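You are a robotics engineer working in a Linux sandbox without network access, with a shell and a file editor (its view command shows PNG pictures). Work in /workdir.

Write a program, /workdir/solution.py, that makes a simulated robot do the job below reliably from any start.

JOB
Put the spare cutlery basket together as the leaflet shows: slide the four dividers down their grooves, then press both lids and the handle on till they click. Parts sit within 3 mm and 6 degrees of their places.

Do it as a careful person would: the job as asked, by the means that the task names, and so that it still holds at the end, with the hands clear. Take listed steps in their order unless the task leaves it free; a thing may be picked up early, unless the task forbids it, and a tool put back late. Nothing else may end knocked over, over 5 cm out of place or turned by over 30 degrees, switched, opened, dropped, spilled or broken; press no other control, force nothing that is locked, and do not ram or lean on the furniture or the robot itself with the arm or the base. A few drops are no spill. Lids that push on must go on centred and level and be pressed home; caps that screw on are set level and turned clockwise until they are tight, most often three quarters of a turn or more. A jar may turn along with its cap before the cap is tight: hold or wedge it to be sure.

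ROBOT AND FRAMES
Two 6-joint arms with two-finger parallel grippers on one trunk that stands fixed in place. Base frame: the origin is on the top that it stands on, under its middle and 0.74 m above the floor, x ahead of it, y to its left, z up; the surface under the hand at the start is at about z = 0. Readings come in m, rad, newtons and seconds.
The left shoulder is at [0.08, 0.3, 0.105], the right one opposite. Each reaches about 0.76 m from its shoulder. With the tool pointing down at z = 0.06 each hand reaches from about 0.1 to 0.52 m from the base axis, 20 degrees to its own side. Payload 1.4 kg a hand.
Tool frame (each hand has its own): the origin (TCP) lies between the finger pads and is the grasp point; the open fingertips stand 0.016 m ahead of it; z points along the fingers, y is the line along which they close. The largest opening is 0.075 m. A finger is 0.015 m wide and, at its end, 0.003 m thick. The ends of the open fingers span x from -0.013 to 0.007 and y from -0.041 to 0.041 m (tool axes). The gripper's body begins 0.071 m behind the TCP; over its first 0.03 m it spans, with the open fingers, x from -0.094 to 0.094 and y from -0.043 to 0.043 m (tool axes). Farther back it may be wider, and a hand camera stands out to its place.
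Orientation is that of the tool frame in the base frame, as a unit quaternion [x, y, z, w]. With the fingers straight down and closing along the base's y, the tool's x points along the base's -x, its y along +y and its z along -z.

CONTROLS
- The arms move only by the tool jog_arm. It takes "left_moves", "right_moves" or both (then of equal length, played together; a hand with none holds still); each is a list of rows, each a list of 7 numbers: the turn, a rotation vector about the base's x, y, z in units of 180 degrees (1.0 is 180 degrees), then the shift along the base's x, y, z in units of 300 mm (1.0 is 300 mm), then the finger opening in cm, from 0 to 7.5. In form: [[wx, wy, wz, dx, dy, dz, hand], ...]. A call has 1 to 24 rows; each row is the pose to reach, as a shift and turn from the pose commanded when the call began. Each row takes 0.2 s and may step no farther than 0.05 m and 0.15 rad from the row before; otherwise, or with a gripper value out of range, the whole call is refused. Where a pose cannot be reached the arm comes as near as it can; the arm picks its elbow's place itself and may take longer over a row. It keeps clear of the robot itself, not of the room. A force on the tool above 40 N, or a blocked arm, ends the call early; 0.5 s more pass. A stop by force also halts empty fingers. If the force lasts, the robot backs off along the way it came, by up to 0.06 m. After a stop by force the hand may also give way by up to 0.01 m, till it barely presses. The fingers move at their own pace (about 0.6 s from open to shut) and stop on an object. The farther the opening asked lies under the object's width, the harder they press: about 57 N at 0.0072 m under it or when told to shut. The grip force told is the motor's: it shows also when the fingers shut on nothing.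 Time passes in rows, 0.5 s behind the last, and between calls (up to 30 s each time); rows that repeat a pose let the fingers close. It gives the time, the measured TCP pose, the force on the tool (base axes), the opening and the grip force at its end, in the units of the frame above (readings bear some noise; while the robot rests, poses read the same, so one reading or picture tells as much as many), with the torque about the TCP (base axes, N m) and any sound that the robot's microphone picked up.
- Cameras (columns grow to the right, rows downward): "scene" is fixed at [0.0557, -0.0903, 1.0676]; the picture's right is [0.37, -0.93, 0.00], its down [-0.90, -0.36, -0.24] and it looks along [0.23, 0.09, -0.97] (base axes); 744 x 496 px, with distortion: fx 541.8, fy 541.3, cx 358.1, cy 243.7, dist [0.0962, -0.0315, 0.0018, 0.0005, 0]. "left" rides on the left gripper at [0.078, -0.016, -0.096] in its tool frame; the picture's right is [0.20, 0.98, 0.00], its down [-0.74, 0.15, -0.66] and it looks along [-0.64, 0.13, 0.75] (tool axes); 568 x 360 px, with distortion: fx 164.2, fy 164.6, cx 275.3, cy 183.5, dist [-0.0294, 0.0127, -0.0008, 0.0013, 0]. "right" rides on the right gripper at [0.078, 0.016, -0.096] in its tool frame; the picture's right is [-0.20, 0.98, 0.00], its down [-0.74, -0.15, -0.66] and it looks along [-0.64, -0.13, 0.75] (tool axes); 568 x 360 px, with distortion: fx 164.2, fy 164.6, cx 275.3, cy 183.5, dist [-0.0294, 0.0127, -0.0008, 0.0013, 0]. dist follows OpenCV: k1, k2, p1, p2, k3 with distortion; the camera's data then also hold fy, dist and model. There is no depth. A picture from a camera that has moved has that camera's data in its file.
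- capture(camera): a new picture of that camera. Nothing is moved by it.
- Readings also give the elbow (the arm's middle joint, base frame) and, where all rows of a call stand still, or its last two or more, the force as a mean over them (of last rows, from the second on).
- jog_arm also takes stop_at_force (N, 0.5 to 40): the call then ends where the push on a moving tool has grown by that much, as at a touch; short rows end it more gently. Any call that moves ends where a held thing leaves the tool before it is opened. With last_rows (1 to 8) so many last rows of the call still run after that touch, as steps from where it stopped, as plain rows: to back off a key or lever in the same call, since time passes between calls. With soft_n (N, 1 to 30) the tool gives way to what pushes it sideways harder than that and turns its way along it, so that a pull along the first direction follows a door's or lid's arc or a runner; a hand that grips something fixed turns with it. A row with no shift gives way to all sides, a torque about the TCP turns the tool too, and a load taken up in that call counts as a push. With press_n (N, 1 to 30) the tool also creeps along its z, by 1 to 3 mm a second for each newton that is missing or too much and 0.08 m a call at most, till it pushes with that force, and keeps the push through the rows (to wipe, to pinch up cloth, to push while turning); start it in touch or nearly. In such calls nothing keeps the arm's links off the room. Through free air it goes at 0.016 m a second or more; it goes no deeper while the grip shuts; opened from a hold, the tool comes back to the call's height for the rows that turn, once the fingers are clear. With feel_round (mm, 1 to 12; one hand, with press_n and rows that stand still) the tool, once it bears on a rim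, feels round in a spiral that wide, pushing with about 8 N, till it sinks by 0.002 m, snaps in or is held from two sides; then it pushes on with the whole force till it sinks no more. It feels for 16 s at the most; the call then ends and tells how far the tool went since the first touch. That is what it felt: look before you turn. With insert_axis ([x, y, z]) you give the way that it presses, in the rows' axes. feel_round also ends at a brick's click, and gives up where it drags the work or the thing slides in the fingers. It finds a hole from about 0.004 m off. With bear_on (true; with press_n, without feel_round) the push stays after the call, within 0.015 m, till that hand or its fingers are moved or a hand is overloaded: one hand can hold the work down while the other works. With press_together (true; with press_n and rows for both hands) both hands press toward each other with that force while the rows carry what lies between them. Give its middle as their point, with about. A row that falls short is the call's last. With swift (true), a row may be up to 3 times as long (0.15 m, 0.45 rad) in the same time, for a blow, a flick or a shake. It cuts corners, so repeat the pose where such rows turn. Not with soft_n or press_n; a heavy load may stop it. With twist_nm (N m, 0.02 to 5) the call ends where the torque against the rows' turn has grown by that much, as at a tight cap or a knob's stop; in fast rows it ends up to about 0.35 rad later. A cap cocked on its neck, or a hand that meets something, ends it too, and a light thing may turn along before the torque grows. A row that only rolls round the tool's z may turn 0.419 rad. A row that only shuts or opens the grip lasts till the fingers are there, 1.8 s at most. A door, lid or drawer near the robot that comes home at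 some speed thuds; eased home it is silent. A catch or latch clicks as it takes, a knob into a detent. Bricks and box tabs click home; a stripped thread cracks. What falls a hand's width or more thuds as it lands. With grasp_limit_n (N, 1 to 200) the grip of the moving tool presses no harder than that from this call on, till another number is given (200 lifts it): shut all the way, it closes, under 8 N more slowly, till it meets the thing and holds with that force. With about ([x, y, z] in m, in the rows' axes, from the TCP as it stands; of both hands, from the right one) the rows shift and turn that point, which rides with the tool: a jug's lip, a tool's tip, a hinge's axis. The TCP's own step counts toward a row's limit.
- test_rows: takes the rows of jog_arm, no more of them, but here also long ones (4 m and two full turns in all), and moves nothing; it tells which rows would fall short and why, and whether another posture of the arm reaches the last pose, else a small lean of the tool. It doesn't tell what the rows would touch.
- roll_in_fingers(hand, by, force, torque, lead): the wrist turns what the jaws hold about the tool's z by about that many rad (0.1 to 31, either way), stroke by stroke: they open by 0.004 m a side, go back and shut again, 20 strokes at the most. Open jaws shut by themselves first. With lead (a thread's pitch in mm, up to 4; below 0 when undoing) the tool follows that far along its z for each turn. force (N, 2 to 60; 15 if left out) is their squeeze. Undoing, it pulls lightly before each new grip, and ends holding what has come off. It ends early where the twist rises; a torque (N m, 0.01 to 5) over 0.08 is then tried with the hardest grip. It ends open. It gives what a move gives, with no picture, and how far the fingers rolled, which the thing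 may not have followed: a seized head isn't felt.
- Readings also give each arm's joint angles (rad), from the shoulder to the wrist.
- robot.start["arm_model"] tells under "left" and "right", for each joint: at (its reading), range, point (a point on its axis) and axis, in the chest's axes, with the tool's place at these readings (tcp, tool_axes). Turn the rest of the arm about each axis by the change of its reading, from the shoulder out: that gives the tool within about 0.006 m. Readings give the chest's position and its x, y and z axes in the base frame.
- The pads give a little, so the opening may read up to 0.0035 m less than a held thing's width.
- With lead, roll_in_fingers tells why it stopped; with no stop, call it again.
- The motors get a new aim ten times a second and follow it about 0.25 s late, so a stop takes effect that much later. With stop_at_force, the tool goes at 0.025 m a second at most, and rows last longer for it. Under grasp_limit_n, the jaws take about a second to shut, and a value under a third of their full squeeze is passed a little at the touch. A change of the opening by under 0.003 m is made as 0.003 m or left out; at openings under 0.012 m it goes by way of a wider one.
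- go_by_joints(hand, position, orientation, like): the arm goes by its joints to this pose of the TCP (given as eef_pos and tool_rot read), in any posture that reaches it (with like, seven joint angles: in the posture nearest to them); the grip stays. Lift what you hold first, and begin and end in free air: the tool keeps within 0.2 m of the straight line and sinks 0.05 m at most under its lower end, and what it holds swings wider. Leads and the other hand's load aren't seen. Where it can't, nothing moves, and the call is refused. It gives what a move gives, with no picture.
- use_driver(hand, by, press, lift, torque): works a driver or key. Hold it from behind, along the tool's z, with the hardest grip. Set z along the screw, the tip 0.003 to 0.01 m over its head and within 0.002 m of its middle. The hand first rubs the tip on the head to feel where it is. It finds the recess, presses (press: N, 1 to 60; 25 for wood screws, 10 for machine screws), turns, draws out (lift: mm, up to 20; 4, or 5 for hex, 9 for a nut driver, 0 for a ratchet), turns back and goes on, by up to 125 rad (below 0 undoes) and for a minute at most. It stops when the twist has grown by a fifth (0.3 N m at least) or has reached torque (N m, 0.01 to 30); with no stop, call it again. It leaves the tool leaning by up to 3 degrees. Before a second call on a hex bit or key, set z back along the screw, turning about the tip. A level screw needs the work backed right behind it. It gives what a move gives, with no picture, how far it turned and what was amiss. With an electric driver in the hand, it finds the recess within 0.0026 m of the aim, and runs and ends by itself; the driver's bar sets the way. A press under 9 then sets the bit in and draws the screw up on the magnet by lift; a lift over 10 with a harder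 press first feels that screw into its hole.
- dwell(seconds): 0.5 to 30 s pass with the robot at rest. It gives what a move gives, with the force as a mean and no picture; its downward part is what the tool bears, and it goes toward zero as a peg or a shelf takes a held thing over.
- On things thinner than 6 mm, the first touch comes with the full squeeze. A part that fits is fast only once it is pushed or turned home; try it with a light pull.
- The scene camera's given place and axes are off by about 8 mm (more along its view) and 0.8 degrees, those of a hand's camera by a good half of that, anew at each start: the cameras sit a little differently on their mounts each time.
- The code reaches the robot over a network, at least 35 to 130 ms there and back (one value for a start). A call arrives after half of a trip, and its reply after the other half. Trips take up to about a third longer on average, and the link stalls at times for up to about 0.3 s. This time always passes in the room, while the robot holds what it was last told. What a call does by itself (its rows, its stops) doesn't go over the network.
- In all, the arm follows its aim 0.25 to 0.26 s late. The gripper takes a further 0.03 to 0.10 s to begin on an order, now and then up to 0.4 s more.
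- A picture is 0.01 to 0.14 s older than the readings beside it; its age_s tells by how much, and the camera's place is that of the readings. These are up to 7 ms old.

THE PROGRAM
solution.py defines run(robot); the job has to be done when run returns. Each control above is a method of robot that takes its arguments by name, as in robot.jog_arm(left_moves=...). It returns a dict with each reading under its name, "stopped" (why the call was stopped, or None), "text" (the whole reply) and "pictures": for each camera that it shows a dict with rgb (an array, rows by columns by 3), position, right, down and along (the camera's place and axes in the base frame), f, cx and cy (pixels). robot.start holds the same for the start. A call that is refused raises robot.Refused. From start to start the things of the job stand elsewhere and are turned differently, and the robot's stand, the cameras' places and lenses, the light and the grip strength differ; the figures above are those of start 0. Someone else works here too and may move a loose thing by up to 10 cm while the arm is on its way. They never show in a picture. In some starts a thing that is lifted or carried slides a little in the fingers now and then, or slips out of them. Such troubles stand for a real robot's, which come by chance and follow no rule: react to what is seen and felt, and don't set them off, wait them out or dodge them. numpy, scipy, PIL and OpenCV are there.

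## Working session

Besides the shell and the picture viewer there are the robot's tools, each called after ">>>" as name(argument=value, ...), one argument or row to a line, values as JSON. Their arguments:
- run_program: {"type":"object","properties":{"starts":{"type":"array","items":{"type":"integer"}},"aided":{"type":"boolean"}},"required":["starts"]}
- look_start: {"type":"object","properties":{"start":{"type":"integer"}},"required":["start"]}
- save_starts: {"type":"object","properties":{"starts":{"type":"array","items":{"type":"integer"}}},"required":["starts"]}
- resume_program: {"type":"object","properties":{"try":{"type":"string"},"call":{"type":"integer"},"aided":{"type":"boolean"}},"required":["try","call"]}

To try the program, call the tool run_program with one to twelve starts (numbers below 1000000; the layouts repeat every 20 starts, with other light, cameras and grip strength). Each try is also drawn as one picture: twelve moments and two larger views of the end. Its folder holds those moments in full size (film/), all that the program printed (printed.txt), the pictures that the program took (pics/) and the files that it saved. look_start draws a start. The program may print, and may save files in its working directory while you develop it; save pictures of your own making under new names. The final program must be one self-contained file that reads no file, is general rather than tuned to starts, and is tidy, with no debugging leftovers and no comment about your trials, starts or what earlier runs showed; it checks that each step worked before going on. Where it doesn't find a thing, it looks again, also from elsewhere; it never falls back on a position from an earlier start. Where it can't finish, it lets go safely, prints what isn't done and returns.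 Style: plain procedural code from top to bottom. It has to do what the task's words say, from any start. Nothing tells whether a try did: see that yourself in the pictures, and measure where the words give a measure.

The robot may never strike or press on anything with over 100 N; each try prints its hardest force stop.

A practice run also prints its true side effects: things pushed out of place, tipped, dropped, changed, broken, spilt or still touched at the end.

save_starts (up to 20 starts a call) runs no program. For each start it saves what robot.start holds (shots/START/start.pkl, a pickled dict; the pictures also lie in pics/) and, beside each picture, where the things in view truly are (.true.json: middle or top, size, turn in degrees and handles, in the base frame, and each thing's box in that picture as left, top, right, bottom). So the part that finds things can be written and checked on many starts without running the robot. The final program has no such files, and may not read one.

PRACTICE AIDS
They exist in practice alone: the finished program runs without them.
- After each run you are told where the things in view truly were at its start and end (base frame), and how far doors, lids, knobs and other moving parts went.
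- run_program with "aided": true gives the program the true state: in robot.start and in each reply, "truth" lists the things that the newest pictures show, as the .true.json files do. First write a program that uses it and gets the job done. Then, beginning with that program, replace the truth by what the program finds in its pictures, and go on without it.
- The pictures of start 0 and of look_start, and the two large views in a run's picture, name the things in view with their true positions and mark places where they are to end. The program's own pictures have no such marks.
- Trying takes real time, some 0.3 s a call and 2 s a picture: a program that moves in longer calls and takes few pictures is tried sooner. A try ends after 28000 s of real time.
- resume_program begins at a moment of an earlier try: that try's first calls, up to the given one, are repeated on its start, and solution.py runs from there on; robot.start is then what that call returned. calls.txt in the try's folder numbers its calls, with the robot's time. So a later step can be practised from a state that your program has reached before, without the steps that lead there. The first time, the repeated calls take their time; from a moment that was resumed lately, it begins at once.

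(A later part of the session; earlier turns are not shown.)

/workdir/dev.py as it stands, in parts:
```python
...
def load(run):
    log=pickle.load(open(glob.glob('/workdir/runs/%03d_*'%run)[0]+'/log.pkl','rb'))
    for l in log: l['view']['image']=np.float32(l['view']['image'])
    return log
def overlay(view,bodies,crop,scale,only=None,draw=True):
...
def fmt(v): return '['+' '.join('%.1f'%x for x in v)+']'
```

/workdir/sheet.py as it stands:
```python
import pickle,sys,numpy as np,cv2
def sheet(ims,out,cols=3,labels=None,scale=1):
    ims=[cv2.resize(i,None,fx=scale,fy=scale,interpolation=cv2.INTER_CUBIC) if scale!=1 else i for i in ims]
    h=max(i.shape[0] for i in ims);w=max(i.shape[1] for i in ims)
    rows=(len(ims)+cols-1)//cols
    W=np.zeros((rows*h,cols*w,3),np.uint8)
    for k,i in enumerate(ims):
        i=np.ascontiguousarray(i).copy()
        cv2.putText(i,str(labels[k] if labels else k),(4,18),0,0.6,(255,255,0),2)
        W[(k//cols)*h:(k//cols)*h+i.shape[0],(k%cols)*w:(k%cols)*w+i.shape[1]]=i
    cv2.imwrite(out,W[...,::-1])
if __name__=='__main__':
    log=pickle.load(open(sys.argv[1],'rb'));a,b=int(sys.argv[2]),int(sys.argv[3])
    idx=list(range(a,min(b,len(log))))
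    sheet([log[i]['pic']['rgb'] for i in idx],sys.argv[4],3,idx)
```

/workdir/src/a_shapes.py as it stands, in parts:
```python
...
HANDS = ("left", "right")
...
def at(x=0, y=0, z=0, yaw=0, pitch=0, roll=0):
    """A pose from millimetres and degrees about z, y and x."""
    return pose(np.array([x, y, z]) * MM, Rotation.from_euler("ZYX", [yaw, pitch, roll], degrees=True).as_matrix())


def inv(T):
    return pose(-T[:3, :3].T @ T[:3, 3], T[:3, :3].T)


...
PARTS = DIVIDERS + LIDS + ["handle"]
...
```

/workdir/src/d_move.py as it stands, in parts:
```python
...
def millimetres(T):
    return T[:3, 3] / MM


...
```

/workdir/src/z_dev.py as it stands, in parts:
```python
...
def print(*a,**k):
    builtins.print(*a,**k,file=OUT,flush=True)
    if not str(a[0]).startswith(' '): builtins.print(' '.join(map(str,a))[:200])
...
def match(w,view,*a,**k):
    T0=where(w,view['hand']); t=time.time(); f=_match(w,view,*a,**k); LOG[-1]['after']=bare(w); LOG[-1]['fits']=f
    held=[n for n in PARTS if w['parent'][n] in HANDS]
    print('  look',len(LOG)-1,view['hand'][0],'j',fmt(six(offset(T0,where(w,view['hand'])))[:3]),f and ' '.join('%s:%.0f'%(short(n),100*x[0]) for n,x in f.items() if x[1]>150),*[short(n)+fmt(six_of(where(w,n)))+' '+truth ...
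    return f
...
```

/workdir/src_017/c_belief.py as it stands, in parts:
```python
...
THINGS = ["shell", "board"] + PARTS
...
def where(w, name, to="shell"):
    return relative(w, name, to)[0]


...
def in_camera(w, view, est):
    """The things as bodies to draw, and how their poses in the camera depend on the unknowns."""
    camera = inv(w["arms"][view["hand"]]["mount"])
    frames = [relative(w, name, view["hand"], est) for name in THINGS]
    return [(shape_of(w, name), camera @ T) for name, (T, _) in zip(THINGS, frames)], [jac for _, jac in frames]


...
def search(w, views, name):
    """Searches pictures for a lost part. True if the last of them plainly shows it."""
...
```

```bash
cd /workdir && awk '/lid 1 hold/{f=1} /lid 2 hold/{f=0} f' runs/019_start208/log.txt | grep -v '^   refit' | cut -c1-200 | sed -e 's/   tried//' | awk '/#247/{f=1} f' | head -130
```

```text
  r #247 t643 l1[-27.2 0.7 91.0 2.0 -0.5 -0.1] F [-1.4 1.7 3.1] gap 4.8 
 0.87 -> 0.81  look 92 r j [0.0 0.0 0.0] s:82 b:74 d1:83 d2:82 d3:82 d4:77 l1:81 h:93 l1[-27.8 -0.1 91.1 0.9 -0.6 0.2] 
  r #249 t654 l1[-26.9 -0.2 90.2 2.1 -0.0 0.1] F [1.2 1.9 4.4] gap 4.8 
 0.88 -> 0.82  look 93 r j [0.2 0.1 -0.1] s:83 b:76 d1:86 d2:78 d3:83 d4:73 l1:79 h:94 l1[-27.6 -1.4 90.1 0.3 0.0 0.1] 
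  r #251 t664 l1[-26.9 -0.5 88.8 1.8 0.1 0.0] F [-0.1 1.9 4.5] gap 4.8 
 0.88 -> 0.82  look 94 r j [-0.0 -0.2 0.2] s:83 b:75 d1:89 d3:82 d4:73 l1:77 h:94 l1[-27.6 -2.0 88.6 -0.6 0.1 0.1] 
  r #253 t674 l1[-27.0 -0.7 88.9 2.2 0.1 -0.2] F [0.7 1.5 4.3] gap 4.8 
 0.87 -> 0.81  look 95 r j [0.4 0.4 -0.4] s:82 b:73 d1:86 d3:81 d4:66 l1:76 h:94 l1[-27.8 -2.8 88.9 -0.4 0.0 0.0] 
  r #255 t683 l1[-27.4 -1.7 88.4 1.5 0.0 -0.2] F [-0.2 1.5 4.2] gap 4.8 
 0.87 -> 0.81  look 96 r j [0.2 -0.1 -0.1] s:82 b:78 d1:84 d3:80 d4:73 l1:72 h:94 l1[-27.6 -3.3 88.2 -0.8 0.1 -0.0] 
  r #257 t693 l1[-26.8 -1.9 88.0 1.6 -0.1 -0.3] F [0.7 1.0 3.8] gap 4.8 
 0.83 -> 0.73  look 97 r j [0.1 -0.2 -0.0] s:72 b:67 d1:89 d3:73 d4:70 l1:43 h:94 l1[-27.4 -2.6 88.2 1.0 1.5 -0.8] 
  r #259 t703 l1[-27.0 -2.4 88.2 1.2 0.1 0.1] F [1.0 0.5 3.2] gap 4.8 
 0.85 -> 0.78  look 98 r j [0.2 0.2 -0.5] s:76 b:96 d1:92 d3:78 d4:76 l1:44 h:94 l1[-27.5 -4.2 88.6 0.0 0.3 -0.5] 
  r #261 t713 l1[-27.8 -2.3 87.1 1.6 0.1 -0.3] F [0.9 1.2 3.4] gap 4.8 
 0.77 -> 0.72  look 99 r j [0.2 -0.1 0.1] s:71 b:87 d1:89 d3:72 d4:65 l1:47 h:94 l1[-27.4 -3.9 87.4 0.5 0.4 -0.8] 
  r #263 t724 l1[-27.0 -0.8 89.2 1.9 -0.5 -0.0] F [-0.9 0.2 2.3] gap 4.8 
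  r #264 t725 l1[-27.8 -0.0 87.0 1.5 0.1 0.2] F [-1.8 -1.9 1.3] gap 4.8 
  r #265 t726 l1[-27.9 1.8 86.5 1.2 -0.1 0.4] F [0.6 -1.7 2.4] gap 4.8 
  r #266 t727 l1[-27.1 1.8 86.3 1.2 -0.4 1.0] F [-1.4 -0.7 0.7] gap 4.8 
  r #267 t728 l1[-27.3 2.0 86.1 1.1 -0.1 -0.1] F [-3.1 -2.3 2.0] gap 4.8 
 0.62 0.66 0.65 0.50 0.52 -> 0.68  look 100 r j [1.0 -0.1 -1.0] s:67 d3:59 d4:59 l1:32 h:92 l1[-27.8 0.6 86.3 1.0 -0.3 -0.2] 
CAUGHT lid 1 [[-0.0, -0.4, 5.6], [-0.3, -0.5, -1.0]]
  r #269 t742 l1[-27.1 -0.6 94.6 -2.0 -0.2 0.1] F [1.6 -0.1 -1.5] gap 4.8 
  r #270 t743 l1[-26.9 2.6 102.0 1.5 0.1 -0.2] F [1.6 0.6 0.8] gap 4.8 
 0.75 -> 0.76  look 101 r j [-0.1 0.3 1.2] s:76 d2:65 d3:55 d4:63 l1:71 h:94 l1[-28.0 3.4 101.6 1.5 0.6 -0.1] 
  r #272 t754 l1[-27.1 2.3 95.9 2.2 0.1 -0.0] F [6.0 1.1 2.4] gap 4.8 
 0.75 -> 0.76  look 102 r j [-0.3 -0.3 -0.4] s:78 d3:82 d4:55 l1:72 h:92 l1[-27.9 2.1 96.5 2.2 0.5 0.0] 
  r #274 t764 l1[-26.9 2.3 96.0 2.1 0.4 0.1] F [-0.1 -0.1 -0.2] gap 4.8 
 0.73 0.77 -> 0.75  look 103 r j [0.5 -0.6 -0.7] s:78 d3:81 d4:50 l1:71 h:91 l1[-26.9 1.4 96.4 2.2 0.6 -0.2] 
  r #276 t775 l1[-25.6 2.9 97.3 2.0 -0.2 -0.2] F [1.5 -1.0 0.0] gap 4.8 
 0.80 -> 0.77  look 104 r j [-0.1 -0.2 -0.2] s:79 d3:85 d4:56 l1:72 h:92 l1[-25.9 2.5 97.5 2.1 -0.2 -0.3] 
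  r #278 t785 l1[-26.5 2.0 96.1 2.0 -0.1 0.0] F [0.3 -0.2 -1.2] gap 4.8 
 0.78 -> 0.76  look 105 r j [0.2 0.2 0.4] s:78 d3:84 d4:52 l1:73 h:91 l1[-27.4 2.0 96.2 2.0 0.0 0.2] 
  r #280 t794 l1[-26.7 2.3 95.8 2.1 -0.0 0.1] F [-0.7 0.0 -0.9] gap 4.8 
 0.80 -> 0.77  look 106 r j [0.0 0.0 -0.0] s:79 d3:82 d4:56 l1:73 h:92 l1[-27.4 2.1 96.3 2.0 -0.1 0.2] 
  r #282 t804 l1[-26.7 2.4 96.1 2.1 -0.1 0.2] F [0.1 -0.1 -1.2] gap 4.8 
 0.80 -> 0.76  look 107 r j [-0.0 0.0 0.0] s:78 d3:84 d4:56 l1:72 h:92 l1[-27.3 2.2 96.5 2.0 -0.1 0.2] 
  r #284 t814 l1[-27.1 2.5 96.6 2.2 -0.1 0.1] F [-1.1 0.0 -1.3] gap 4.8 
 0.81 -> 0.78  look 108 r j [0.1 0.2 0.1] s:79 d3:85 d4:55 l1:73 h:92 l1[-27.9 2.1 96.8 2.1 -0.2 0.2] 
  r #286 t824 l1[-27.3 2.0 96.0 1.6 0.1 -0.3] F [-1.9 0.2 -2.7] gap 4.8 
 0.82 -> 0.79  look 109 r j [0.0 -0.2 -0.4] s:79 d3:86 d4:65 l1:73 h:92 l1[-27.7 1.4 96.6 1.6 0.1 -0.3] 
  r #288 t834 l1[-26.6 2.2 96.8 1.9 -0.2 -0.1] F [0.4 0.6 0.6] gap 4.8 
 0.83 -> 0.80  look 110 r j [-0.2 0.1 0.2] s:81 d3:85 d4:61 l1:73 h:92 l1[-27.4 1.9 97.0 1.9 -0.2 -0.0] 
  r #290 t845 l1[-26.7 2.4 96.8 2.0 -0.2 -0.1] F [-0.3 0.4 0.4] gap 4.8 
  r #291 t846 l1[-26.7 1.8 94.2 1.8 -0.1 0.2] F [1.1 0.1 1.3] gap 4.8 
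  r #292 t847 l1[-25.5 2.5 92.1 2.1 -0.5 0.0] F [0.5 0.1 3.6] gap 4.8 
  r #293 t848 l1[-25.5 1.4 93.1 2.8 -0.3 0.1] F [-1.1 1.8 2.7] gap 4.8 
  r #294 t850 l1[-25.7 1.1 92.5 2.8 -0.3 0.1] F [0.3 0.1 2.8] gap 4.8 
 0.75 -> 0.77  look 111 r j [-1.0 0.6 0.4] s:77 d3:82 d4:63 l1:67 h:91 l1[-26.4 1.4 93.2 1.8 -0.4 0.1] 
  r #296 t859 l1[-26.0 1.3 90.1 2.0 -0.5 0.3] F [-0.1 1.3 3.2] gap 4.8 
 0.64 0.63 0.58 0.46 0.47 -> 0.67  look 112 r j [0.2 0.1 0.2] s:69 b:47 d3:56 d4:43 l1:36 h:93 l1[-26.9 0.9 90.2 1.8 -0.4 0.4] 
  r #298 t872 l1[-26.2 0.4 90.2 2.2 -0.3 0.3] F [0.4 1.8 3.9] gap 4.8 
 0.52 0.44 0.45 0.42 0.41 -> 0.57  look 113 r j [0.0 0.0 0.0] None l1[-26.8 0.1 90.3 2.0 -0.3 0.3] 
UNSEEN lid 1 0
  r #300 t885 l1[-25.8 -0.3 89.7 2.1 -0.2 0.1] F [-1.4 1.3 3.2] gap 4.8 
 0.46 0.38 0.44 0.39 -> 0.56  look 114 r j [0.0 0.0 0.0] None l1[-26.5 -0.3 89.8 2.1 -0.1 0.1] 
UNSEEN lid 1 0
  r #302 t895 l1[-26.6 -0.4 88.9 2.0 0.0 0.1] F [-0.8 -0.4 2.7] gap 4.8 
 0.37 0.36 0.33 0.39 -> 0.35  look 115 r j [0.0 0.0 0.0] None l1[-27.1 -0.7 89.3 1.9 0.0 0.1] 
UNSEEN lid 1 0
  r #304 t905 l1[-26.7 -0.5 88.6 2.0 0.0 0.1] F [-0.3 -0.8 1.7] gap 4.8 
 0.41 0.38 0.32 0.35 -> 0.36  look 116 r j [0.0 0.0 0.0] None l1[-27.3 -0.8 89.1 1.9 0.1 0.1] 
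  r #306 t916 l1[-26.3 0.2 87.5 2.3 0.5 -0.3] F [0.8 1.1 1.3] gap 4.8 
 0.47 0.48 0.29 0.24 -> 0.44  look 117 r j [0.0 0.0 0.0] None l1[-27.1 -0.2 87.9 2.1 0.5 -0.3] 
  r #308 t926 l1[-27.4 -2.3 86.5 1.3 0.3 -0.3] F [-1.1 2.2 1.4] gap 4.8 
 0.50 0.34 0.31 0.33 -> 0.40  look 118 r j [0.0 0.0 0.0] None l1[-27.9 -2.3 86.6 1.2 0.3 -0.2] 
UNSEEN lid 1 0
  r #310 t935 l1[-27.2 -2.4 86.7 1.4 0.4 -0.2] F [-1.8 2.4 0.0] gap 4.8 
 0.41 0.36 0.31 0.32 -> 0.39  look 119 r j [0.0 0.0 0.0] None l1[-27.9 -2.5 86.8 1.2 0.4 -0.2] 
UNSEEN lid 1 0
  r #312 t945 l1[-27.4 -1.5 87.6 1.6 0.2 0.0] F [0.1 2.0 -0.3] gap 4.8 
  r #313 t946 l1[-28.1 -0.9 86.7 1.2 0.4 -0.0] F [0.5 -0.6 0.0] gap 4.8 
  r #314 t948 l1[-27.1 -0.5 84.7 0.4 0.2 0.0] F [0.3 -1.8 0.8] gap 4.8 
 0.46 0.41 0.29 0.31 -> 0.39  look 120 r j [0.0 0.0 0.0] None l1[-27.7 -0.8 85.2 0.3 0.2 0.1] 
  r #316 t957 l1[-27.4 -2.1 81.2 -0.7 0.0 -0.0] F [1.2 -0.8 7.7] gap 4.8 
  r #317 t958 l1[-28.2 -3.1 80.4 -1.2 0.1 -0.3] F [0.5 -2.3 11.5] gap 4.8 
  r #318 t960 l1[-29.8 -3.9 78.6 -1.5 0.6 -0.3] F [-0.3 -0.8 16.0] gap 4.8 
  r #319 t961 l1[-30.2 -4.7 76.1 -1.8 1.0 -0.4] F [1.4 0.7 18.7] gap 4.8 
  r #320 t962 l1[-31.5 -6.1 73.8 -2.3 1.3 -0.5] F [-0.3 1.1 24.3] gap 4.8 
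  r #321 t964 l1[-31.7 -6.7 73.2 -2.6 1.2 -0.5] F [-0.1 1.4 28.0] gap 4.8 
  r #322 t965 l1[-32.2 -6.7 72.8 -2.6 1.4 -0.6] F [1.2 0.2 31.7] gap 4.8 
  r #323 t967 l1[-32.7 -7.0 72.2 -2.9 1.4 -0.5] F [0.7 1.2 34.6] gap 4.8 
  r #324 t968 l1[-27.1 3.7 84.9 0.6 -0.5 0.3] F [-0.3 -0.9 4.2] gap 4.8 stopped in row 3 (right hand): the force on the tool passed its limit at 42 N (the readings are from after the stop); the comman
  r #325 t969 l1[-26.5 -1.6 81.8 -0.9 -0.3 -0.2] F [-1.8 1.8 2.6] gap 4.8 
 0.38 0.41 0.29 0.26 -> 0.36  look 121 r j [0.0 0.0 0.0] None l1[-27.1 -1.8 81.7 -1.0 -0.3 -0.2] 
  lid 1 snaps 0 42
  r #327 t978 [-29.3 -26.2 111.1] F [-1.5 1.3 2.0] gap 29.7 
  r #328 t980 [-35.1 -34.3 127.6] F [-2.1 0.0 -1.7] gap 29.7 
 0.61 0.55 0.49 0.53 -> 0.58  look 122 r j [0.0 0.0 0.0] None
UNSEEN lid 1 0
lid 1: it isn't seen on its seat
  r #330 t987 [-35.8 -35.0 208.3] F [-1.6 -0.1 -1.3] gap 29.7 
  r #331 t990 [10.0 -55.9 206.8] F [-1.9 -2.1 -2.9] gap 74.8 
 0.61 0.61 0.42 0.34 -> 0.61  look 123 r j [-3.1 -3.2 1.3] s:56 b:72 d1:76 d2:36 d3:76 d4:33 h:95
  r #333 t996 [13.6 -52.8 207.2] F [0.2 0.1 0.7] gap 74.8 
  r #334 t1000 [-43.5 -33.4 206.0] F [-0.4 0.8 1.7] gap 74.8 
 0.67 0.70 0.55 0.53 -> 0.71  look 124 r j [-0.2 0.5 0.5] s:63 b:79 d1:85 d2:23 d3:89 d4:49 l2:89 h:91
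   scores [676. 612. 605. 592. 529. 386. 357. 353.]
   guess [-24.8 -34.0 83.6 12.6 0.2 -179.4] 0.86 [-26.2 -33.4 82.2 0.1 1.9 -179.0]
   guess [-25.6 -33.8 99.3 -0.4 179.5 1.8] 0.84 [-26.1 -33.7 100.6 -1.5 179.9 1.8]
   guess [-27.2 -33.4 98.4 -1.1 174.4 -0.3] 0.84 [-26.1 -33.7 100.5 -1.5 179.8 1.9]
   guess [-21.1 -34.0 82.5 -22.3 0.2 176.9] 0.84 [-26.2 -33.4 82.0 0.1 1.9 -179.0]
   guess [-36.1 -34.6 94.0 -175.5 -8.4 -38.3] 0.00 [-36.1 -34.6 94.0 -175.5 -8.4 -38.3]
   guess [-40.1 -36.9 107.3 -165.2 -6.7 -44.2] 0.00 [-40.1 -36.9 107.3 -165.2 -6.7 -44.2]
   guess [-21.7 -39.9 60.2 -17.8 -9.9 -0.9] 0.00 [-21.7 -39.9 60.2 -17.8 -9.9 -0.9]
   guess [-25.1 -33.8 80.8 37.3 0.3 -170.6] 0.00 [-25.1 -33.8 80.8 37.3 0.3 -170.6]
   guess [35.0 -280.0 0.0 0.0 0.0 0.0] 0.00 [35.0 -280.0 0.0 0.0 0.0 0.0]
   guess [-27.5 0.0 83.4 0.0 0.0 0.0] 0.78 [-27.3 -2.7 83.7 0.6 0.8 0.7]
FOUND lid 1 [-26.2 -33.4 82.2 0.1 1.9 -179.0] 
  lid 1 hold right [0.0 0.0 30.5 -118.7 118.7 16.7] 16 5
  r #336 t1031 [-43.5 -33.1 206.0] F [-0.2 0.3 -1.5] gap 74.8 
  r #337 t1034 [-26.5 -34.4 164.6] F [-1.0 -0.2 0.5] gap 30.2 
 0.78 -> 0.82  look 125 r j [0.8 0.1 -1.4] s:81 b:80 d1:85 d3:82 d4:74 l1:85 h:95
  r #339 t1038 [-26.4 -34.6 136.9] F [0.7 -0.4 1.2] gap 30.2 
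 0.80 -> 0.82  look 126 r j [1.2 -0.3 -0.0] s:84 b:74 d1:85 d3:84 d4:72 l1:83 h:94
  r #341 t1048 [-26.9 -35.7 114.8] F [0.5 0.7 1.9] gap 30.2 
 0.74 -> 0.82  look 127 r j [-1.0 0.7 0.1] s:82 b:75 d1:85 d3:81 d4:78 l1:83 h:92
  r #343 t1056 [-27.0 -34.7 115.0] F [0.6 0.3 0.7] gap 30.2 
  r #344 t1058 [-27.1 -34.4 115.0] F [-1.0 -0.3 1.4] gap 4.9 
 0.79 -> 0.81  look 128 r j [0.2 -0.2 -0.1] s:82 b:73 d1:87 d3:84 d4:77 l1:85 h:92 l1[-27.7 -34.4 83.8 0.3 0.5 0.1] 
  r #346 t1061 l1[-27.9 -35.5 114.9 0.0 0.3 0.1] F [-1.4 -0.9 -0.7] gap 4.9 
 0.80 -> 0.82  look 129 r j [0.3 -0.8 -0.1] s:82 b:79 d1:81 d3:85 d4:75 l1:85 h:95 l1[-27.9 -36.1 115.3 0.1 0.0 0.1] 
  r #348 t1066 l1[-29.1 -21.4 113.2 -0.5 -0.0 0.2] F [-1.5 -1.9 -1.1] gap 4.9 
 0.77 -> 0.80  look 130 r j [0.3 0.7 -0.1] s:80 b:82 d1:86 d2:66 d3:72 d4:77 l1:85 h:94 l1[-30.2 -22.3 113.2 -0.6 0.4 0.2] 
  r #350 t1069 l1[-29.0 -1.7 111.7 -0.5 0.4 0.2] F [-0.3 -2.0 -0.7] gap 4.9 
 0.79 -> 0.82  look 131 r j [0.0 0.2 0.5] s:82 b:82 d1:77 d2:88 d3:68 d4:78 l1:86 h:94 l1[-30.1 -2.2 111.3 -0.7 0.3 0.4] 
  r #352 t1072 l1[-28.0 1.4 103.6 1.1 -0.1 -0.1] F [0.5 2.2 0.1] gap 4.9 
 0.78 -> 0.81  look 132 r j [-0.6 1.1 0.2] s:82 b:76 d1:81 d2:77 d3:69 d4:82 l1:86 h:94 l1[-29.6 1.3 103.8 0.9 -0.1 0.2] 
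  r #354 t1075 l1[-26.8 1.6 96.6 1.6 -0.1 0.0] F [1.6 1.3 0.5] gap 4.9 
```

```bash
cd /workdir && cat > t15.py <<'EOF'
exec(open('dev.py').read())
log=pickle.load(open('runs/019_start208/log.pkl','rb'))
ims=[]
for i in (64,65,66,69,73,132):
    l=log[i]; v=l['view']; v['image']=np.float32(v['image']); w=l['after']
    if i in (64,65): w=copy.deepcopy(w); w['lost']=set(); w['est']['lid 1']=at(-42.4,-204.3,0)
    b=in_camera(w,v,w['est'])[0]
    ims.append(overlay(v,b,(140,0,420,240),2,only=[THINGS.index('lid 1')],draw=i in(64,65)))
cv2.imwrite('v/a.png',cv2.cvtColor(np.vstack([np.hstack(ims[:3]),np.hstack(ims[3:])]),cv2.COLOR_RGB2BGR))
EOF
python t15.py
cat > stats.py <<'EOF'
import re,glob,sys,collections,numpy as np
A=collections.defaultdict(list)
for f in sorted(glob.glob('runs/01[4689]_*/log.txt')+glob.glob('runs/02*/log.txt')):
    stage=None
    for line in open(f):
        m=re.match(r'  (divider \d|lid \d|handle) hold',line)
        if m: stage=m.group(1); k=0; continue
        if stage and ' look ' in line and k<3:
            k+=1; s=stage[0]+(stage[-1] if stage[-1].isdigit() else '')
            m=re.search(r' %s:(-?\d+)'%s,line); A[stage[0],k].append(int(m.group(1)) if m else 0)
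        m=re.match(r'   refit (\w+ ?\d?) (\w+ ?\d?) (-?[\d.]+) -> (-?[\d.]+)/\d+ (\[.*\])',line)
        if m and float(m.group(3))>0 and float(m.group(4))>max(.65,float(m.group(3))+.06): print(f[5:17],k,line.strip())
for k in sorted(A): print(k,len(A[k]),sorted(A[k])[:14],np.median(A[k]))
EOF
python stats.py
```

```text
014_start23/ 1 refit divider 1 divider 1 0.72 -> 0.83/1445 [0.0 -0.5 -0.9 -2.8 -0.4 -0.7]
014_start23/ 1 refit divider 4 divider 4 0.84 -> 0.91/1539 [-0.3 -1.7 -0.5 -1.8 0.3 -0.8]
014_start23/ 2 refit handle handle 0.78 -> 0.87/1447 [-2.7 -0.3 -1.6 -0.3 2.5 0.1]
014_start24/ 1 refit divider 3 divider 3 0.79 -> 0.92/1522 [0.2 -1.7 -0.6 -3.2 -0.2 -0.0]
014_start24/ 3 refit handle handle 0.78 -> 0.85/1678 [-1.1 -0.5 -0.6 -0.3 1.3 -0.1]
014_start27/ 1 refit divider 3 divider 3 0.81 -> 0.91/1732 [-0.1 -0.5 -0.1 -1.4 0.1 -0.6]
014_start27/ 3 refit handle handle 0.76 -> 0.85/1768 [-0.4 -0.9 -0.9 -0.3 0.9 -0.1]
014_start28/ 3 refit handle handle 0.72 -> 0.81/2002 [-0.8 0.1 0.7 -0.5 0.7 -0.0]
014_start28/ 3 refit handle handle 0.72 -> 0.81/2001 [-0.8 0.1 0.7 -0.4 0.7 -0.1]
014_start29/ 3 refit divider 3 divider 3 0.77 -> 0.84/2245 [0.4 -0.7 0.4 -1.4 -0.2 0.2]
014_start31/ 3 refit handle handle 0.77 -> 0.84/1259 [0.8 -1.0 0.5 -0.1 -0.6 0.0]
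014_start32/ 1 refit divider 3 divider 3 0.77 -> 0.90/1642 [0.2 -2.6 -0.5 -3.5 -0.2 -0.6]
014_start34/ 3 refit handle handle 0.74 -> 0.83/1790 [-1.5 -0.3 -0.8 -0.3 1.7 0.1]
014_start34/ 3 refit handle handle 0.74 -> 0.83/1791 [-1.5 -0.3 -0.8 -0.3 1.7 0.1]
014_start35/ 3 refit divider 1 divider 1 0.64 -> 0.90/2513 [-0.2 1.0 -3.7 1.2 0.3 -0.2]
014_start35/ 3 refit handle left 0.65 -> 0.89/780 [-0.2 0.1 -0.0 0.0 0.1 -0.0]
014_start37/ 2 refit divider 1 divider 1 0.74 -> 0.88/1569 [0.6 -1.2 -2.0 -2.4 -0.8 -0.5]
016_start101 3 refit divider 1 divider 1 0.66 -> 0.91/2391 [-0.0 -1.8 -2.9 -1.4 0.1 -0.9]
016_start101 3 refit divider 3 divider 3 0.69 -> 0.88/2568 [0.1 0.4 -3.0 1.1 -0.1 -0.4]
016_start102 1 refit divider 4 divider 4 0.83 -> 0.92/1569 [0.2 -0.7 -0.7 0.1 0.3 -0.1]
016_start103 1 refit divider 4 divider 4 0.77 -> 0.91/1564 [0.2 -2.1 -0.1 -2.9 -0.2 -0.2]
016_start104 1 refit divider 4 divider 4 0.81 -> 0.93/1481 [0.5 -1.8 0.1 -2.6 -0.5 -1.0]
016_start105 1 refit handle handle 0.79 -> 0.87/1363 [-7.3 3.9 0.2 0.6 5.2 0.6]
016_start105 2 refit handle handle 0.67 -> 0.77/1725 [3.4 -2.1 0.3 -0.2 -2.0 0.1]
016_start105 2 refit handle handle 0.67 -> 0.77/1722 [3.4 -2.0 0.2 -0.2 -2.0 0.1]
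016_start105 3 refit handle handle 0.73 -> 0.82/1562 [-1.4 0.1 0.9 -0.7 0.8 -0.1]
016_start105 3 refit handle handle 0.73 -> 0.82/1548 [-1.4 0.1 0.9 -0.7 0.8 -0.1]
016_start106 1 refit divider 2 divider 2 0.75 -> 0.91/1547 [0.4 -0.9 -0.4 -1.8 -0.4 0.0]
016_start106 3 refit handle handle 0.74 -> 0.84/1514 [-1.2 -0.8 -0.8 -0.4 1.3 0.0]
016_start106 3 refit handle handle 0.74 -> 0.84/1509 [-1.2 -0.8 -0.8 -0.4 1.3 0.0]
016_start106 3 refit handle handle 0.48 -> 0.82/1126 [0.2 1.2 -8.1 -1.7 1.0 0.5]
016_start106 3 refit handle handle 0.48 -> 0.82/1137 [0.2 1.4 -8.5 -1.6 1.0 0.6]
016_start107 1 refit divider 1 divider 1 0.81 -> 0.89/1459 [0.2 -1.5 -0.7 -1.0 -0.5 0.3]
016_start107 3 refit divider 2 divider 2 0.68 -> 0.82/1510 [0.3 -0.5 -0.9 0.1 -0.4 -0.0]
016_start107 1 refit divider 3 divider 3 0.83 -> 0.92/1691 [0.2 -0.3 0.1 -1.4 -0.1 -0.2]
016_start108 3 refit divider 2 divider 2 0.62 -> 0.90/2473 [-0.2 0.5 -4.7 1.2 0.4 0.1]
016_start108 3 refit divider 3 divider 3 0.44 -> 0.90/2869 [-0.1 -0.8 -8.2 -1.1 0.1 1.0]
016_start109 3 refit handle handle 0.74 -> 0.82/1809 [-0.8 -0.4 0.6 -0.5 0.9 -0.1]
016_start109 3 refit handle handle 0.74 -> 0.82/1815 [-0.8 -0.4 0.6 -0.5 0.9 -0.1]
016_start110 3 refit handle left 0.83 -> 0.90/819 [-0.0 0.0 -0.0 0.0 0.0 0.0]
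018_start27/ 1 refit divider 3 divider 3 0.79 -> 0.92/1734 [0.2 -0.5 0.0 -1.6 -0.1 -0.8]
018_start27/ 3 refit handle handle 0.75 -> 0.86/1763 [-0.7 -0.6 -0.6 -0.4 1.0 -0.1]
018_start48/ 3 refit divider 1 divider 1 0.66 -> 0.82/1960 [0.3 1.5 -4.2 0.6 -0.2 -0.3]
018_start48/ 3 refit handle left 0.33 -> 0.93/568 [0.0 -0.0 0.1 -0.0 -0.0 -0.0]
018_start7/l 1 refit divider 1 divider 1 0.77 -> 0.86/1760 [0.5 -2.3 -0.8 -2.4 -0.6 -0.6]
018_start7/l 1 refit divider 2 divider 2 0.80 -> 0.91/1716 [0.1 -1.2 -0.3 -2.0 -0.2 -0.5]
018_start7/l 1 refit divider 3 divider 3 0.84 -> 0.91/1930 [-0.0 -0.3 0.2 -1.4 0.2 -0.3]
019_start205 1 refit handle handle 0.82 -> 0.88/1290 [-6.7 4.9 -0.1 0.7 4.8 0.6]
019_start205 2 refit handle handle 0.69 -> 0.82/1635 [2.2 -2.2 0.2 -0.3 -1.2 0.0]
019_start205 2 refit handle handle 0.69 -> 0.82/1641 [2.3 -2.0 -0.2 -0.1 -1.2 0.1]
019_start205 3 refit handle left 0.81 -> 0.88/663 [0.0 0.0 -0.0 0.0 -0.0 0.0]
019_start207 1 refit divider 3 divider 3 0.78 -> 0.90/1604 [-0.1 -1.3 -0.3 -2.0 0.0 0.1]
019_start207 1 refit divider 4 divider 4 0.73 -> 0.91/1475 [1.0 -1.4 -1.0 -0.2 -0.2 0.0]
019_start208 3 refit lid 1 lid 1 0.43 -> 0.68/7471 [-0.4 -1.3 -0.2 -2.0 -1.4 0.9]
019_start208 3 refit lid 1 lid 1 0.43 -> 0.68/7480 [-0.3 -1.2 -0.3 -2.1 -1.5 0.8]
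019_start208 3 refit lid 1 lid 1 0.44 -> 0.72/7665 [-0.5 -0.3 -0.1 -0.8 0.1 0.6]
019_start208 3 refit lid 1 lid 1 0.44 -> 0.72/7628 [-0.6 -0.2 -0.1 -0.8 0.1 0.6]
019_start208 3 refit lid 1 lid 1 0.47 -> 0.69/7683 [-0.4 -0.3 -0.8 -2.2 -0.6 0.9]
019_start208 3 refit lid 1 lid 1 0.32 -> 0.70/7530 [0.1 -1.0 -0.6 -2.9 -0.1 0.3]
019_start208 3 refit lid 1 lid 1 0.36 -> 0.69/7428 [-0.3 -0.2 -0.7 -1.9 -0.2 0.3]
019_start209 3 refit divider 1 divider 1 0.57 -> 0.91/2402 [-0.4 2.3 -3.5 1.8 0.7 -2.0]
019_start210 3 refit handle handle 0.75 -> 0.83/1655 [-1.2 -0.3 -0.4 -0.4 1.3 -0.0]
019_start210 3 refit handle handle 0.75 -> 0.83/1655 [-1.2 -0.3 -0.4 -0.4 1.3 -0.0]
019_start211 3 refit divider 4 divider 4 0.56 -> 0.85/2599 [0.4 -0.4 -4.7 -0.2 -0.3 -0.1]
019_start212 3 refit divider 1 divider 1 0.65 -> 0.89/2310 [-0.1 1.4 -3.2 1.6 0.2 -0.4]
019_start212 3 refit divider 1 divider 1 0.71 -> 0.91/2297 [-0.0 -1.5 -2.8 -0.5 0.3 0.0]
019_start212 3 refit divider 2 divider 2 0.43 -> 0.77/2330 [-0.6 1.5 -6.9 0.9 0.8 1.2]
019_start212 3 refit divider 2 divider 2 0.43 -> 0.88/2306 [-0.5 0.2 -8.3 -0.7 0.5 1.5]
019_start213 1 refit divider 2 divider 2 0.80 -> 0.92/1512 [0.3 -0.9 -0.6 -1.1 -0.6 -0.1]
019_start213 1 refit lid 2 lid 2 0.77 -> 0.85/5480 [-0.4 -0.4 -0.3 -0.9 -0.0 0.2]
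019_start213 3 refit handle handle 0.75 -> 0.84/1638 [-1.3 -0.8 -0.4 -0.4 1.2 -0.2]
019_start219 3 refit divider 2 divider 2 0.67 -> 0.93/2602 [0.3 -0.4 -3.9 0.4 -0.1 -0.8]
('d', 1) 160 [72, 73, 75, 77, 77, 77, 78, 79, 79, 79, 80, 80, 81, 81] 89.0
('d', 2) 160 [74, 81, 83, 83, 84, 84, 84, 84, 84, 84, 85, 85, 85, 85] 88.0
('d', 3) 160 [76, 77, 77, 77, 78, 78, 79, 79, 79, 80, 80, 80, 80, 80] 84.0
('h', 1) 40 [79, 82, 85, 85, 85, 85, 88, 88, 88, 88, 88, 89, 89, 89] 90.0
('h', 2) 40 [67, 69, 78, 78, 79, 80, 80, 80, 81, 81, 81, 82, 82, 82] 84.0
('h', 3) 40 [72, 73, 74, 74, 74, 74, 75, 75, 75, 76, 76, 78, 78, 78] 80.0
('l', 1) 83 [10, 77, 81, 81, 83, 84, 84, 85, 85, 85, 85, 85, 85, 85] 88.0
('l', 2) 83 [0, 7, 83, 86, 86, 87, 87, 87, 87, 87, 88, 88, 88, 88] 89.0
('l', 3) 82 [0, 83, 84, 85, 85, 86, 86, 86, 86, 86, 86, 86, 86, 86] 88.0
```

View /workdir/v/a.png

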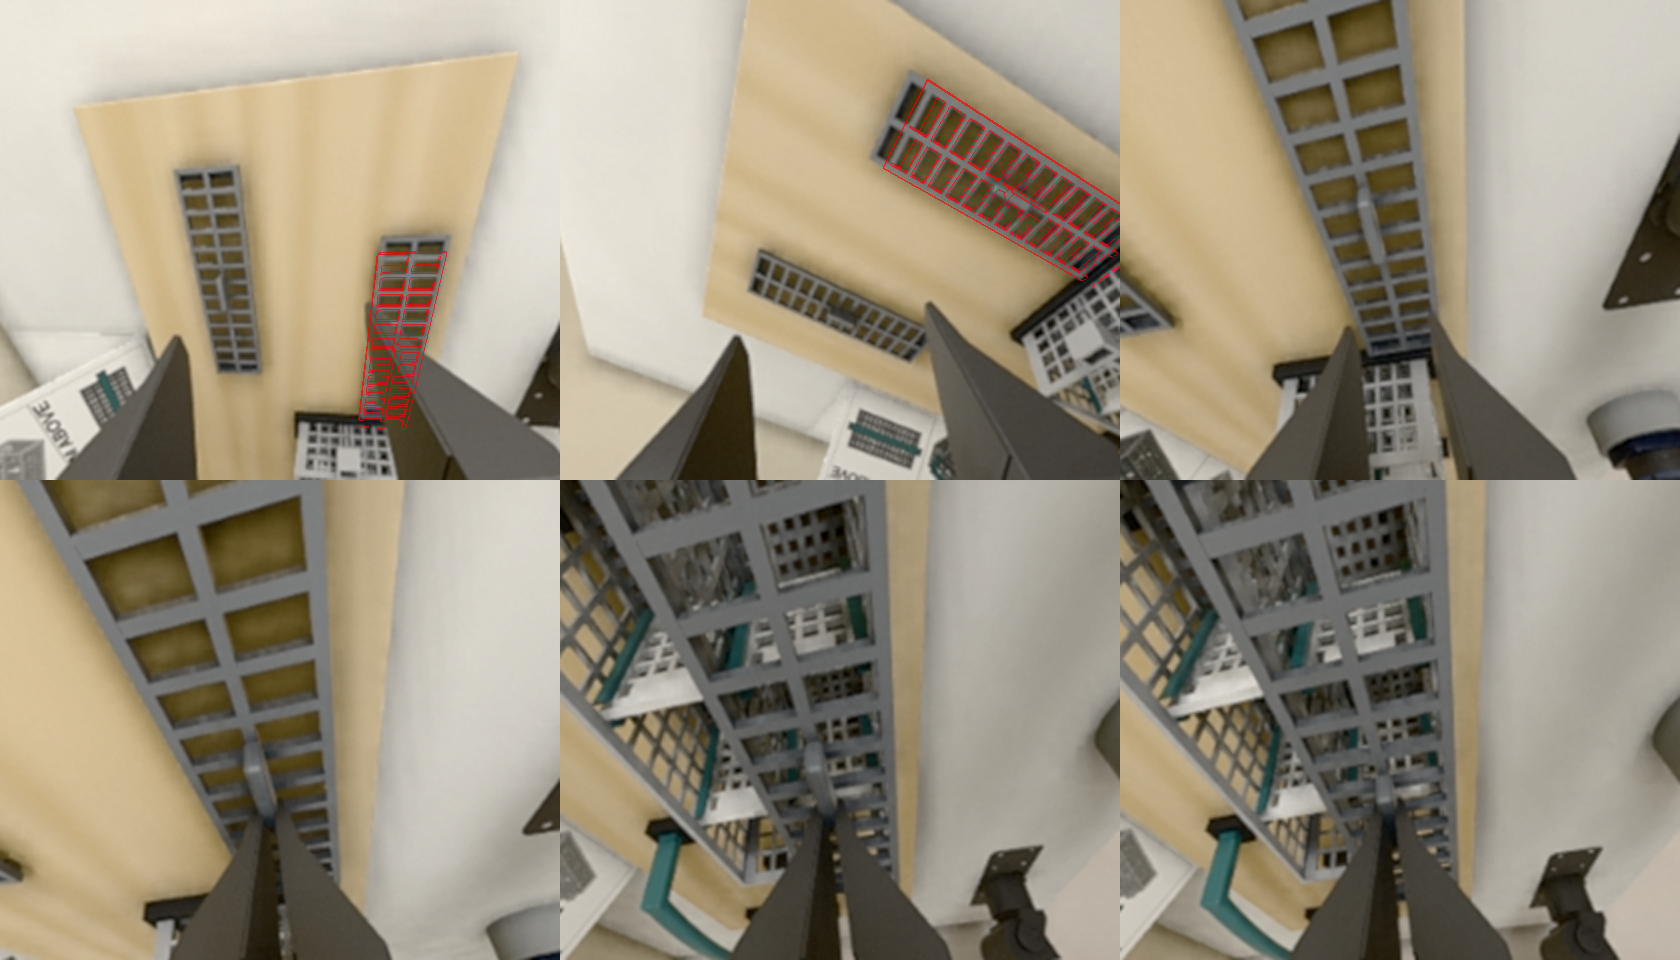

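```bash
cd /workdir && cat > t16.py <<'EOF'
exec(open('dev.py').read())
for run in sorted(glob.glob('runs/01[4689]_*')):
    try: log=pickle.load(open(run+'/log.pkl','rb'))
    except Exception: continue
    out=[]; first={}
    for i in range(1,len(log)):
        a,b=log[i-1]['w'],log[i]['w']
        for n in PARTS:
            if a['parent'][n] in HANDS and b['parent'][n]==a['parent'][n]:
                h=a['parent'][n]; first.setdefault(n,i)
                d=millimetres(inv(b['est'][n]))-millimetres(inv(a['est'][n]))
                if np.linalg.norm(d)>2.0: out.append('%s@%d%s'%(n[0]+n[-1],i-first[n],fmt(d)))
    print(run[5:],*out)
    del log
EOF
python t16.py; cat t13.py; cat mkdrops.py | head -40
```

```text
014_start21 d3@0[-0.4 -2.1 -0.1] d4@0[-0.3 -2.5 -0.2] he@0[-0.4 -1.5 1.5]
014_start23
014_start24 d1@0[-0.0 -2.5 -0.6] d2@0[0.1 -2.2 0.1]
014_start26 d1@0[0.0 -3.0 -1.5] d1@1[-0.2 2.1 0.7] d2@0[-0.1 -2.1 -1.0] d2@1[-0.3 2.0 0.7] d3@0[0.1 -2.2 -1.4]
014_start27
014_start28
014_start29 d1@0[0.1 -3.6 -1.2] d1@3[0.3 -2.2 -1.0] d2@0[0.3 -2.4 -1.1]
014_start31
014_start32
014_start34 d1@0[0.1 -2.2 -1.3]
014_start35 d1@2[0.1 -0.9 4.6] d1@3[-0.0 -1.2 2.8] d2@1[-0.3 1.9 0.6] d3@1[-0.4 2.7 0.6] d4@2[0.0 -0.1 2.0] he@3[-0.8 3.4 2.0]
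014_start37
016_start100
016_start101 d1@0[0.2 -2.6 -0.9] d1@3[-0.2 -0.2 4.9] d3@0[-0.0 -1.9 -0.8] d3@3[-0.3 0.5 4.6] he@4[0.4 1.3 5.5]
016_start102
016_start103
016_start104
016_start105 he@0[-0.7 -1.8 2.0]
016_start106 he@1[0.6 -3.9 11.7]
016_start107 d1@0[-0.0 -2.1 -1.3]
016_start108 d1@0[0.1 -3.1 -1.7] d2@0[0.5 -2.7 -1.3] d2@2[-0.2 -0.4 6.2] d3@3[-0.3 -0.2 8.8]
016_start109 d1@0[-0.0 -3.4 -0.8] d1@1[-0.4 2.4 0.9] d1@3[0.3 -2.7 -1.4] d2@0[-0.1 -2.7 -0.3] d4@0[-0.3 -2.0 -0.1]
016_start110
016_start111 d1@0[0.1 -2.3 -1.0] d3@0[-0.3 -2.2 -1.0]
018_start1 d1@2[0.4 -0.7 2.3]
018_start27
018_start48 d1@0[-0.1 -2.4 -0.7] d3@0[0.0 -2.8 -0.6]
018_start7
019_start205 d1@1[0.4 -2.7 -2.5] d1@2[-0.2 1.7 1.5] d2@0[-0.5 -2.2 -0.4] d3@0[-0.6 -2.0 -0.3] he@0[-0.6 -2.1 0.6]
019_start206 d2@2[0.5 -0.9 2.0]
019_start207
019_start208 d1@0[-0.2 -2.4 -0.4] d1@1[-0.0 2.7 0.8] d1@3[-0.1 -1.9 -0.9] d2@1[-0.3 2.0 0.6] d3@0[-0.1 -2.2 0.0] l1@47[-0.3 -14.3 0.2] l1@48[-0.5 -1.9 0.3]
019_start209 d1@1[0.0 2.0 0.5] d1@2[-0.6 -1.7 5.3] d2@1[-0.2 2.1 0.7] d3@0[-0.5 -2.0 -0.3] he@3[-0.9 -0.7 1.9]
019_start210
019_start211 d1@0[-0.3 -2.3 -0.2] d3@0[-0.3 -2.7 -0.2] d4@2[-0.2 -0.4 5.1]
019_start212 d1@2[0.2 -0.7 4.8] d1@3[-0.1 0.0 5.2] d2@1[-0.4 2.2 0.7] d2@2[0.9 -1.1 8.4]
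019_start213 he@8[0.1 1.9 -0.6]
019_start215
019_start216
019_start219 d1@0[0.1 -3.9 -0.2] d2@3[0.0 1.0 5.5] d3@0[0.1 -2.4 0.4] he@0[0.1 -1.9 0.8]
exec(open('dev.py').read())
P=pickle.load(open('pairs.pkl','rb'))
def prep(o):
    for v,w in zip(o['views'],o['ws']):
        v['image']=np.float32(v['image']); v['camera']=where(w,v['hand'])@w['arms'][v['hand']]['mount']
        v['like']=likeness(v,in_camera(w,v,w['est'])[0],SHAPES[o['name']][0]['stuff'])
if __name__=='__main__':
    rows=[]
    for k in (0,6,14,31,36):
        o=P[k]; prep(o); row=[]
        for v in o['views']:
            row+=[np.uint8(v['image'][:250,90:480]),np.dstack([np.uint8(np.clip(128+v['like']*500,0,255))[:250,90:480]]*3)]
        rows.append(np.hstack(row))
    cv2.imwrite('v/a.png',np.vstack(rows)[...,::-1])
exec(open('dev.py').read())
import re
out=[]
for d in sorted(glob.glob('runs/015_*')):
    log=pickle.load(open(d+'/log.pkl','rb'))
    for line in open(d+'/log.txt'):
        m=re.match(r'DROP (divider \d|lid \d|handle) (\d) \[(.*?)\] (\d+)',line)
        if m:
            l=log[int(m[4])]
            out.append(dict(run=d,name=m[1],last=np.array(m[3].split(),float),view=l['view'],w=l['after'],truth=l['truth'],line=line))
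pickle.dump(out,open('drops.pkl','wb'))
print(len(out)); tr=out[0]['truth']; print(tr if not isinstance(tr,dict) else tr['things'][:3])
ims=[]
for k,o in enumerate(out):
    im=np.uint8(255*(o['view']['image'][:290,110:450]/255.)**.8).copy(); cv2.putText(im,'%d %s'%(k,o['name']),(5,20),0,.6,(255,255,0),2); ims.append(im)
sel=[0,2,3,6,7,8,10,11,12,13,15,18,19,23,24,25,26,27,30,37]
ims=[ims[k] for k in sel]
cv2.imwrite('v/drops.png',np.vstack([np.hstack(ims[k:k+5]) for k in range(0,20,5)])[...,::-1])
```

```bash
cd /workdir && python - <<'EOF'
exec(open('dev.py').read())
P=pickle.load(open('pairs.pkl','rb'))
print(P[0].keys()); 
log=pickle.load(open('runs/019_start208/log.pkl','rb'))
for a,t in((64,(-42.5,-218.6,13)),(123,(-27,-34,96))):
    P.append(dict(name='lid 1',views=[log[a]['view'],log[a+1]['view']],ws=[log[a]['after'],log[a+1]['after']],true=(np.array(t,float),0,0)))
for k,o in enumerate(P):
    w=o['ws'][1]; stop=millimetres(where(w,o['views'][1]['hand'])@at(-55,0,0))[:2]; o['stop']=stop
    if 'true' not in o: print(k,{x:o[x] for x in o if x not in('views','ws')}) if k<3 else 0
pickle.dump(P,open('pairs2.pkl','wb'))
EOF
```

```text
dict_keys(['run', 'name', 'n', 'views', 'ws', 'truth', 'line', 'looks'])
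0 {'run': 'runs/017_start112', 'name': 'divider 1', 'n': 1, 'truth': [{'name': 'basket divider', 'centre': [0.293, 0.135, 0.061], 'size': [0.004, 0.049, 0.078], 'yaw': -90.0, 'tilt': 0, 'foot_top_z': [0.022, 0.1]}, {'name': 'basket divider', 'centre': [0.293, 0.19, 0.061], 'size': [0.004, 0.049, 0.078], 'yaw': -90.0, 'tilt': 0, 'foot_top_z': [0.022, 0.1]}, {'name': 'basket divider', 'centre': [0.293, 0.245, 0.061], 'size': [0.004, 0.049, 0.078], 'yaw': -90.0, 'tilt': 0, 'foot_top_z': [0.022, 0.1]}, {'name': 'basket divider', 'centre': [0.405, 0.305, 0.047], 'size': [0.004, 0.049, 0.078], 'yaw': -90.0, 'tilt': 90, 'foot_top_z': [0.022, 0.071]}, {'name': 'grid lid', 'centre': [0.278, -0.345, 0.035], 'size': [0.206, 0.054, 0.026], 'yaw': -90.0, 'tilt': 0, 'foot_top_z': [0.022, 0.048]}, {'name': 'grid lid', 'centre': [0.368, -0.345, 0.035], 'size': [0.206, 0.054, 0.026], 'yaw': -90.0, 'tilt': 0, 'foot_top_z': [0.022, 0.048]}, {'name': 'bow handle', 'centre': [0.388, 0.175, 0.073], 'size': [0.24, 0.019, 0.102], 'yaw': -90.0, 'tilt': 0, 'foot_top_z': [0.022, 0.124]}, {'name': 'basket shell', 'centre': [0.243, -0.065, 0.067], 'size': [0.244, 0.112, 0.09], 'yaw': -90.0, 'tilt': 0, 'foot_top_z': [0.022, 0.112]}, {'name': 'basket kit board', 'centre': [0.313, -0.065, 0.022], 'size': [0.86, 0.32, 0.044], 'yaw': -90.0, 'tilt': 0, 'foot_top_z': [0.0, 0.044]}], 'line': 'FOUND divider 1 [48.0 364.9 -1.6 -0.7 -4.0 -0.7] true[4.7 -55.4 1.7] yaw 0 tilt 0', 'looks': [6, 7], 'stop': array([ 60.89, 328.71])}
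1 {'run': 'runs/017_start112', 'name': 'divider 4', 'n': 1, 'truth': [{'name': 'basket divider', 'centre': [0.272, 0.106, 0.038], 'size': [0.004, 0.049, 0.078], 'yaw': -90.0, 'tilt': 68, 'foot_top_z': [0.021, 0.055]}, {'name': 'basket divider', 'centre': [0.293, 0.19, 0.061], 'size': [0.004, 0.049, 0.078], 'yaw': -90.0, 'tilt': 0, 'foot_top_z': [0.022, 0.1]}, {'name': 'basket divider', 'centre': [0.27, -0.029, 0.065], 'size': [0.004, 0.049, 0.078], 'yaw': -90.0, 'tilt': 0, 'foot_top_z': [0.026, 0.104]}, {'name': 'basket divider', 'centre': [0.405, 0.305, 0.047], 'size': [0.004, 0.049, 0.078], 'yaw': -90.0, 'tilt': 90, 'foot_top_z': [0.022, 0.071]}, {'name': 'grid lid', 'centre': [0.278, -0.345, 0.035], 'size': [0.206, 0.054, 0.026], 'yaw': -90.0, 'tilt': 0, 'foot_top_z': [0.022, 0.048]}, {'name': 'grid lid', 'centre': [0.368, -0.345, 0.035], 'size': [0.206, 0.054, 0.026], 'yaw': -90.0, 'tilt': 0, 'foot_top_z': [0.022, 0.048]}, {'name': 'bow handle', 'centre': [0.388, 0.175, 0.073], 'size': [0.24, 0.019, 0.102], 'yaw': -90.0, 'tilt': 0, 'foot_top_z': [0.022, 0.124]}, {'name': 'basket shell', 'centre': [0.243, -0.065, 0.067], 'size': [0.244, 0.112, 0.09], 'yaw': -90.0, 'tilt': 0, 'foot_top_z': [0.022, 0.112]}, {'name': 'basket kit board', 'centre': [0.313, -0.065, 0.022], 'size': [0.86, 0.32, 0.044], 'yaw': -90.0, 'tilt': 0, 'foot_top_z': [0.0, 0.044]}, {'name': 'basket leaflet', 'centre': [0.598, -0.092, 0.133], 'size': [0.42, 0.193, 0.265], 'yaw': -91.0, 'tilt': 0, 'foot_top_z': [0.0, 0.265]}], 'line': 'FOUND divider 4 [30.6 134.8 0.8 -2.5 99.3 149.1] true[-1.0 0.2 0.2] yaw 0 tilt 68', 'looks': [31, 32], 'stop': array([ 28.08, 142.57])}
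2 {'run': 'runs/017_start112', 'name': 'divider 4', 'n': 2, 'truth': [{'name': 'basket divider', 'centre': [0.273, 0.105, 0.038], 'size': [0.004, 0.049, 0.078], 'yaw': -90.0, 'tilt': 68, 'foot_top_z': [0.021, 0.055]}, {'name': 'basket divider', 'centre': [0.293, 0.189, 0.061], 'size': [0.004, 0.049, 0.078], 'yaw': -90.0, 'tilt': 0, 'foot_top_z': [0.022, 0.1]}, {'name': 'basket divider', 'centre': [0.271, -0.031, 0.065], 'size': [0.004, 0.049, 0.078], 'yaw': -90.0, 'tilt': 0, 'foot_top_z': [0.026, 0.104]}, {'name': 'basket divider', 'centre': [0.406, 0.304, 0.047], 'size': [0.004, 0.049, 0.078], 'yaw': -90.0, 'tilt': 90, 'foot_top_z': [0.022, 0.071]}, {'name': 'grid lid', 'centre': [0.278, -0.346, 0.035], 'size': [0.206, 0.054, 0.026], 'yaw': -90.0, 'tilt': 0, 'foot_top_z': [0.022, 0.048]}, {'name': 'grid lid', 'centre': [0.368, -0.346, 0.035], 'size': [0.206, 0.054, 0.026], 'yaw': -90.0, 'tilt': 0, 'foot_top_z': [0.022, 0.048]}, {'name': 'bow handle', 'centre': [0.388, 0.174, 0.073], 'size': [0.24, 0.019, 0.102], 'yaw': -90.0, 'tilt': 0, 'foot_top_z': [0.022, 0.124]}, {'name': 'basket shell', 'centre': [0.244, -0.066, 0.067], 'size': [0.244, 0.112, 0.09], 'yaw': -90.0, 'tilt': 0, 'foot_top_z': [0.022, 0.112]}, {'name': 'basket kit board', 'centre': [0.313, -0.066, 0.022], 'size': [0.86, 0.32, 0.044], 'yaw': -90.0, 'tilt': 0, 'foot_top_z': [0.0, 0.044]}, {'name': 'basket leaflet', 'centre': [0.598, -0.092, 0.133], 'size': [0.42, 0.193, 0.265], 'yaw': -91.0, 'tilt': 0, 'foot_top_z': [0.0, 0.265]}], 'line': 'FOUND divider 4 [30.5 134.6 0.4 -2.6 99.6 148.2] true[-1.2 0.3 0.8] yaw 0 tilt 68', 'looks': [36, 37], 'stop': array([ 28.9 , 136.58])}
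```

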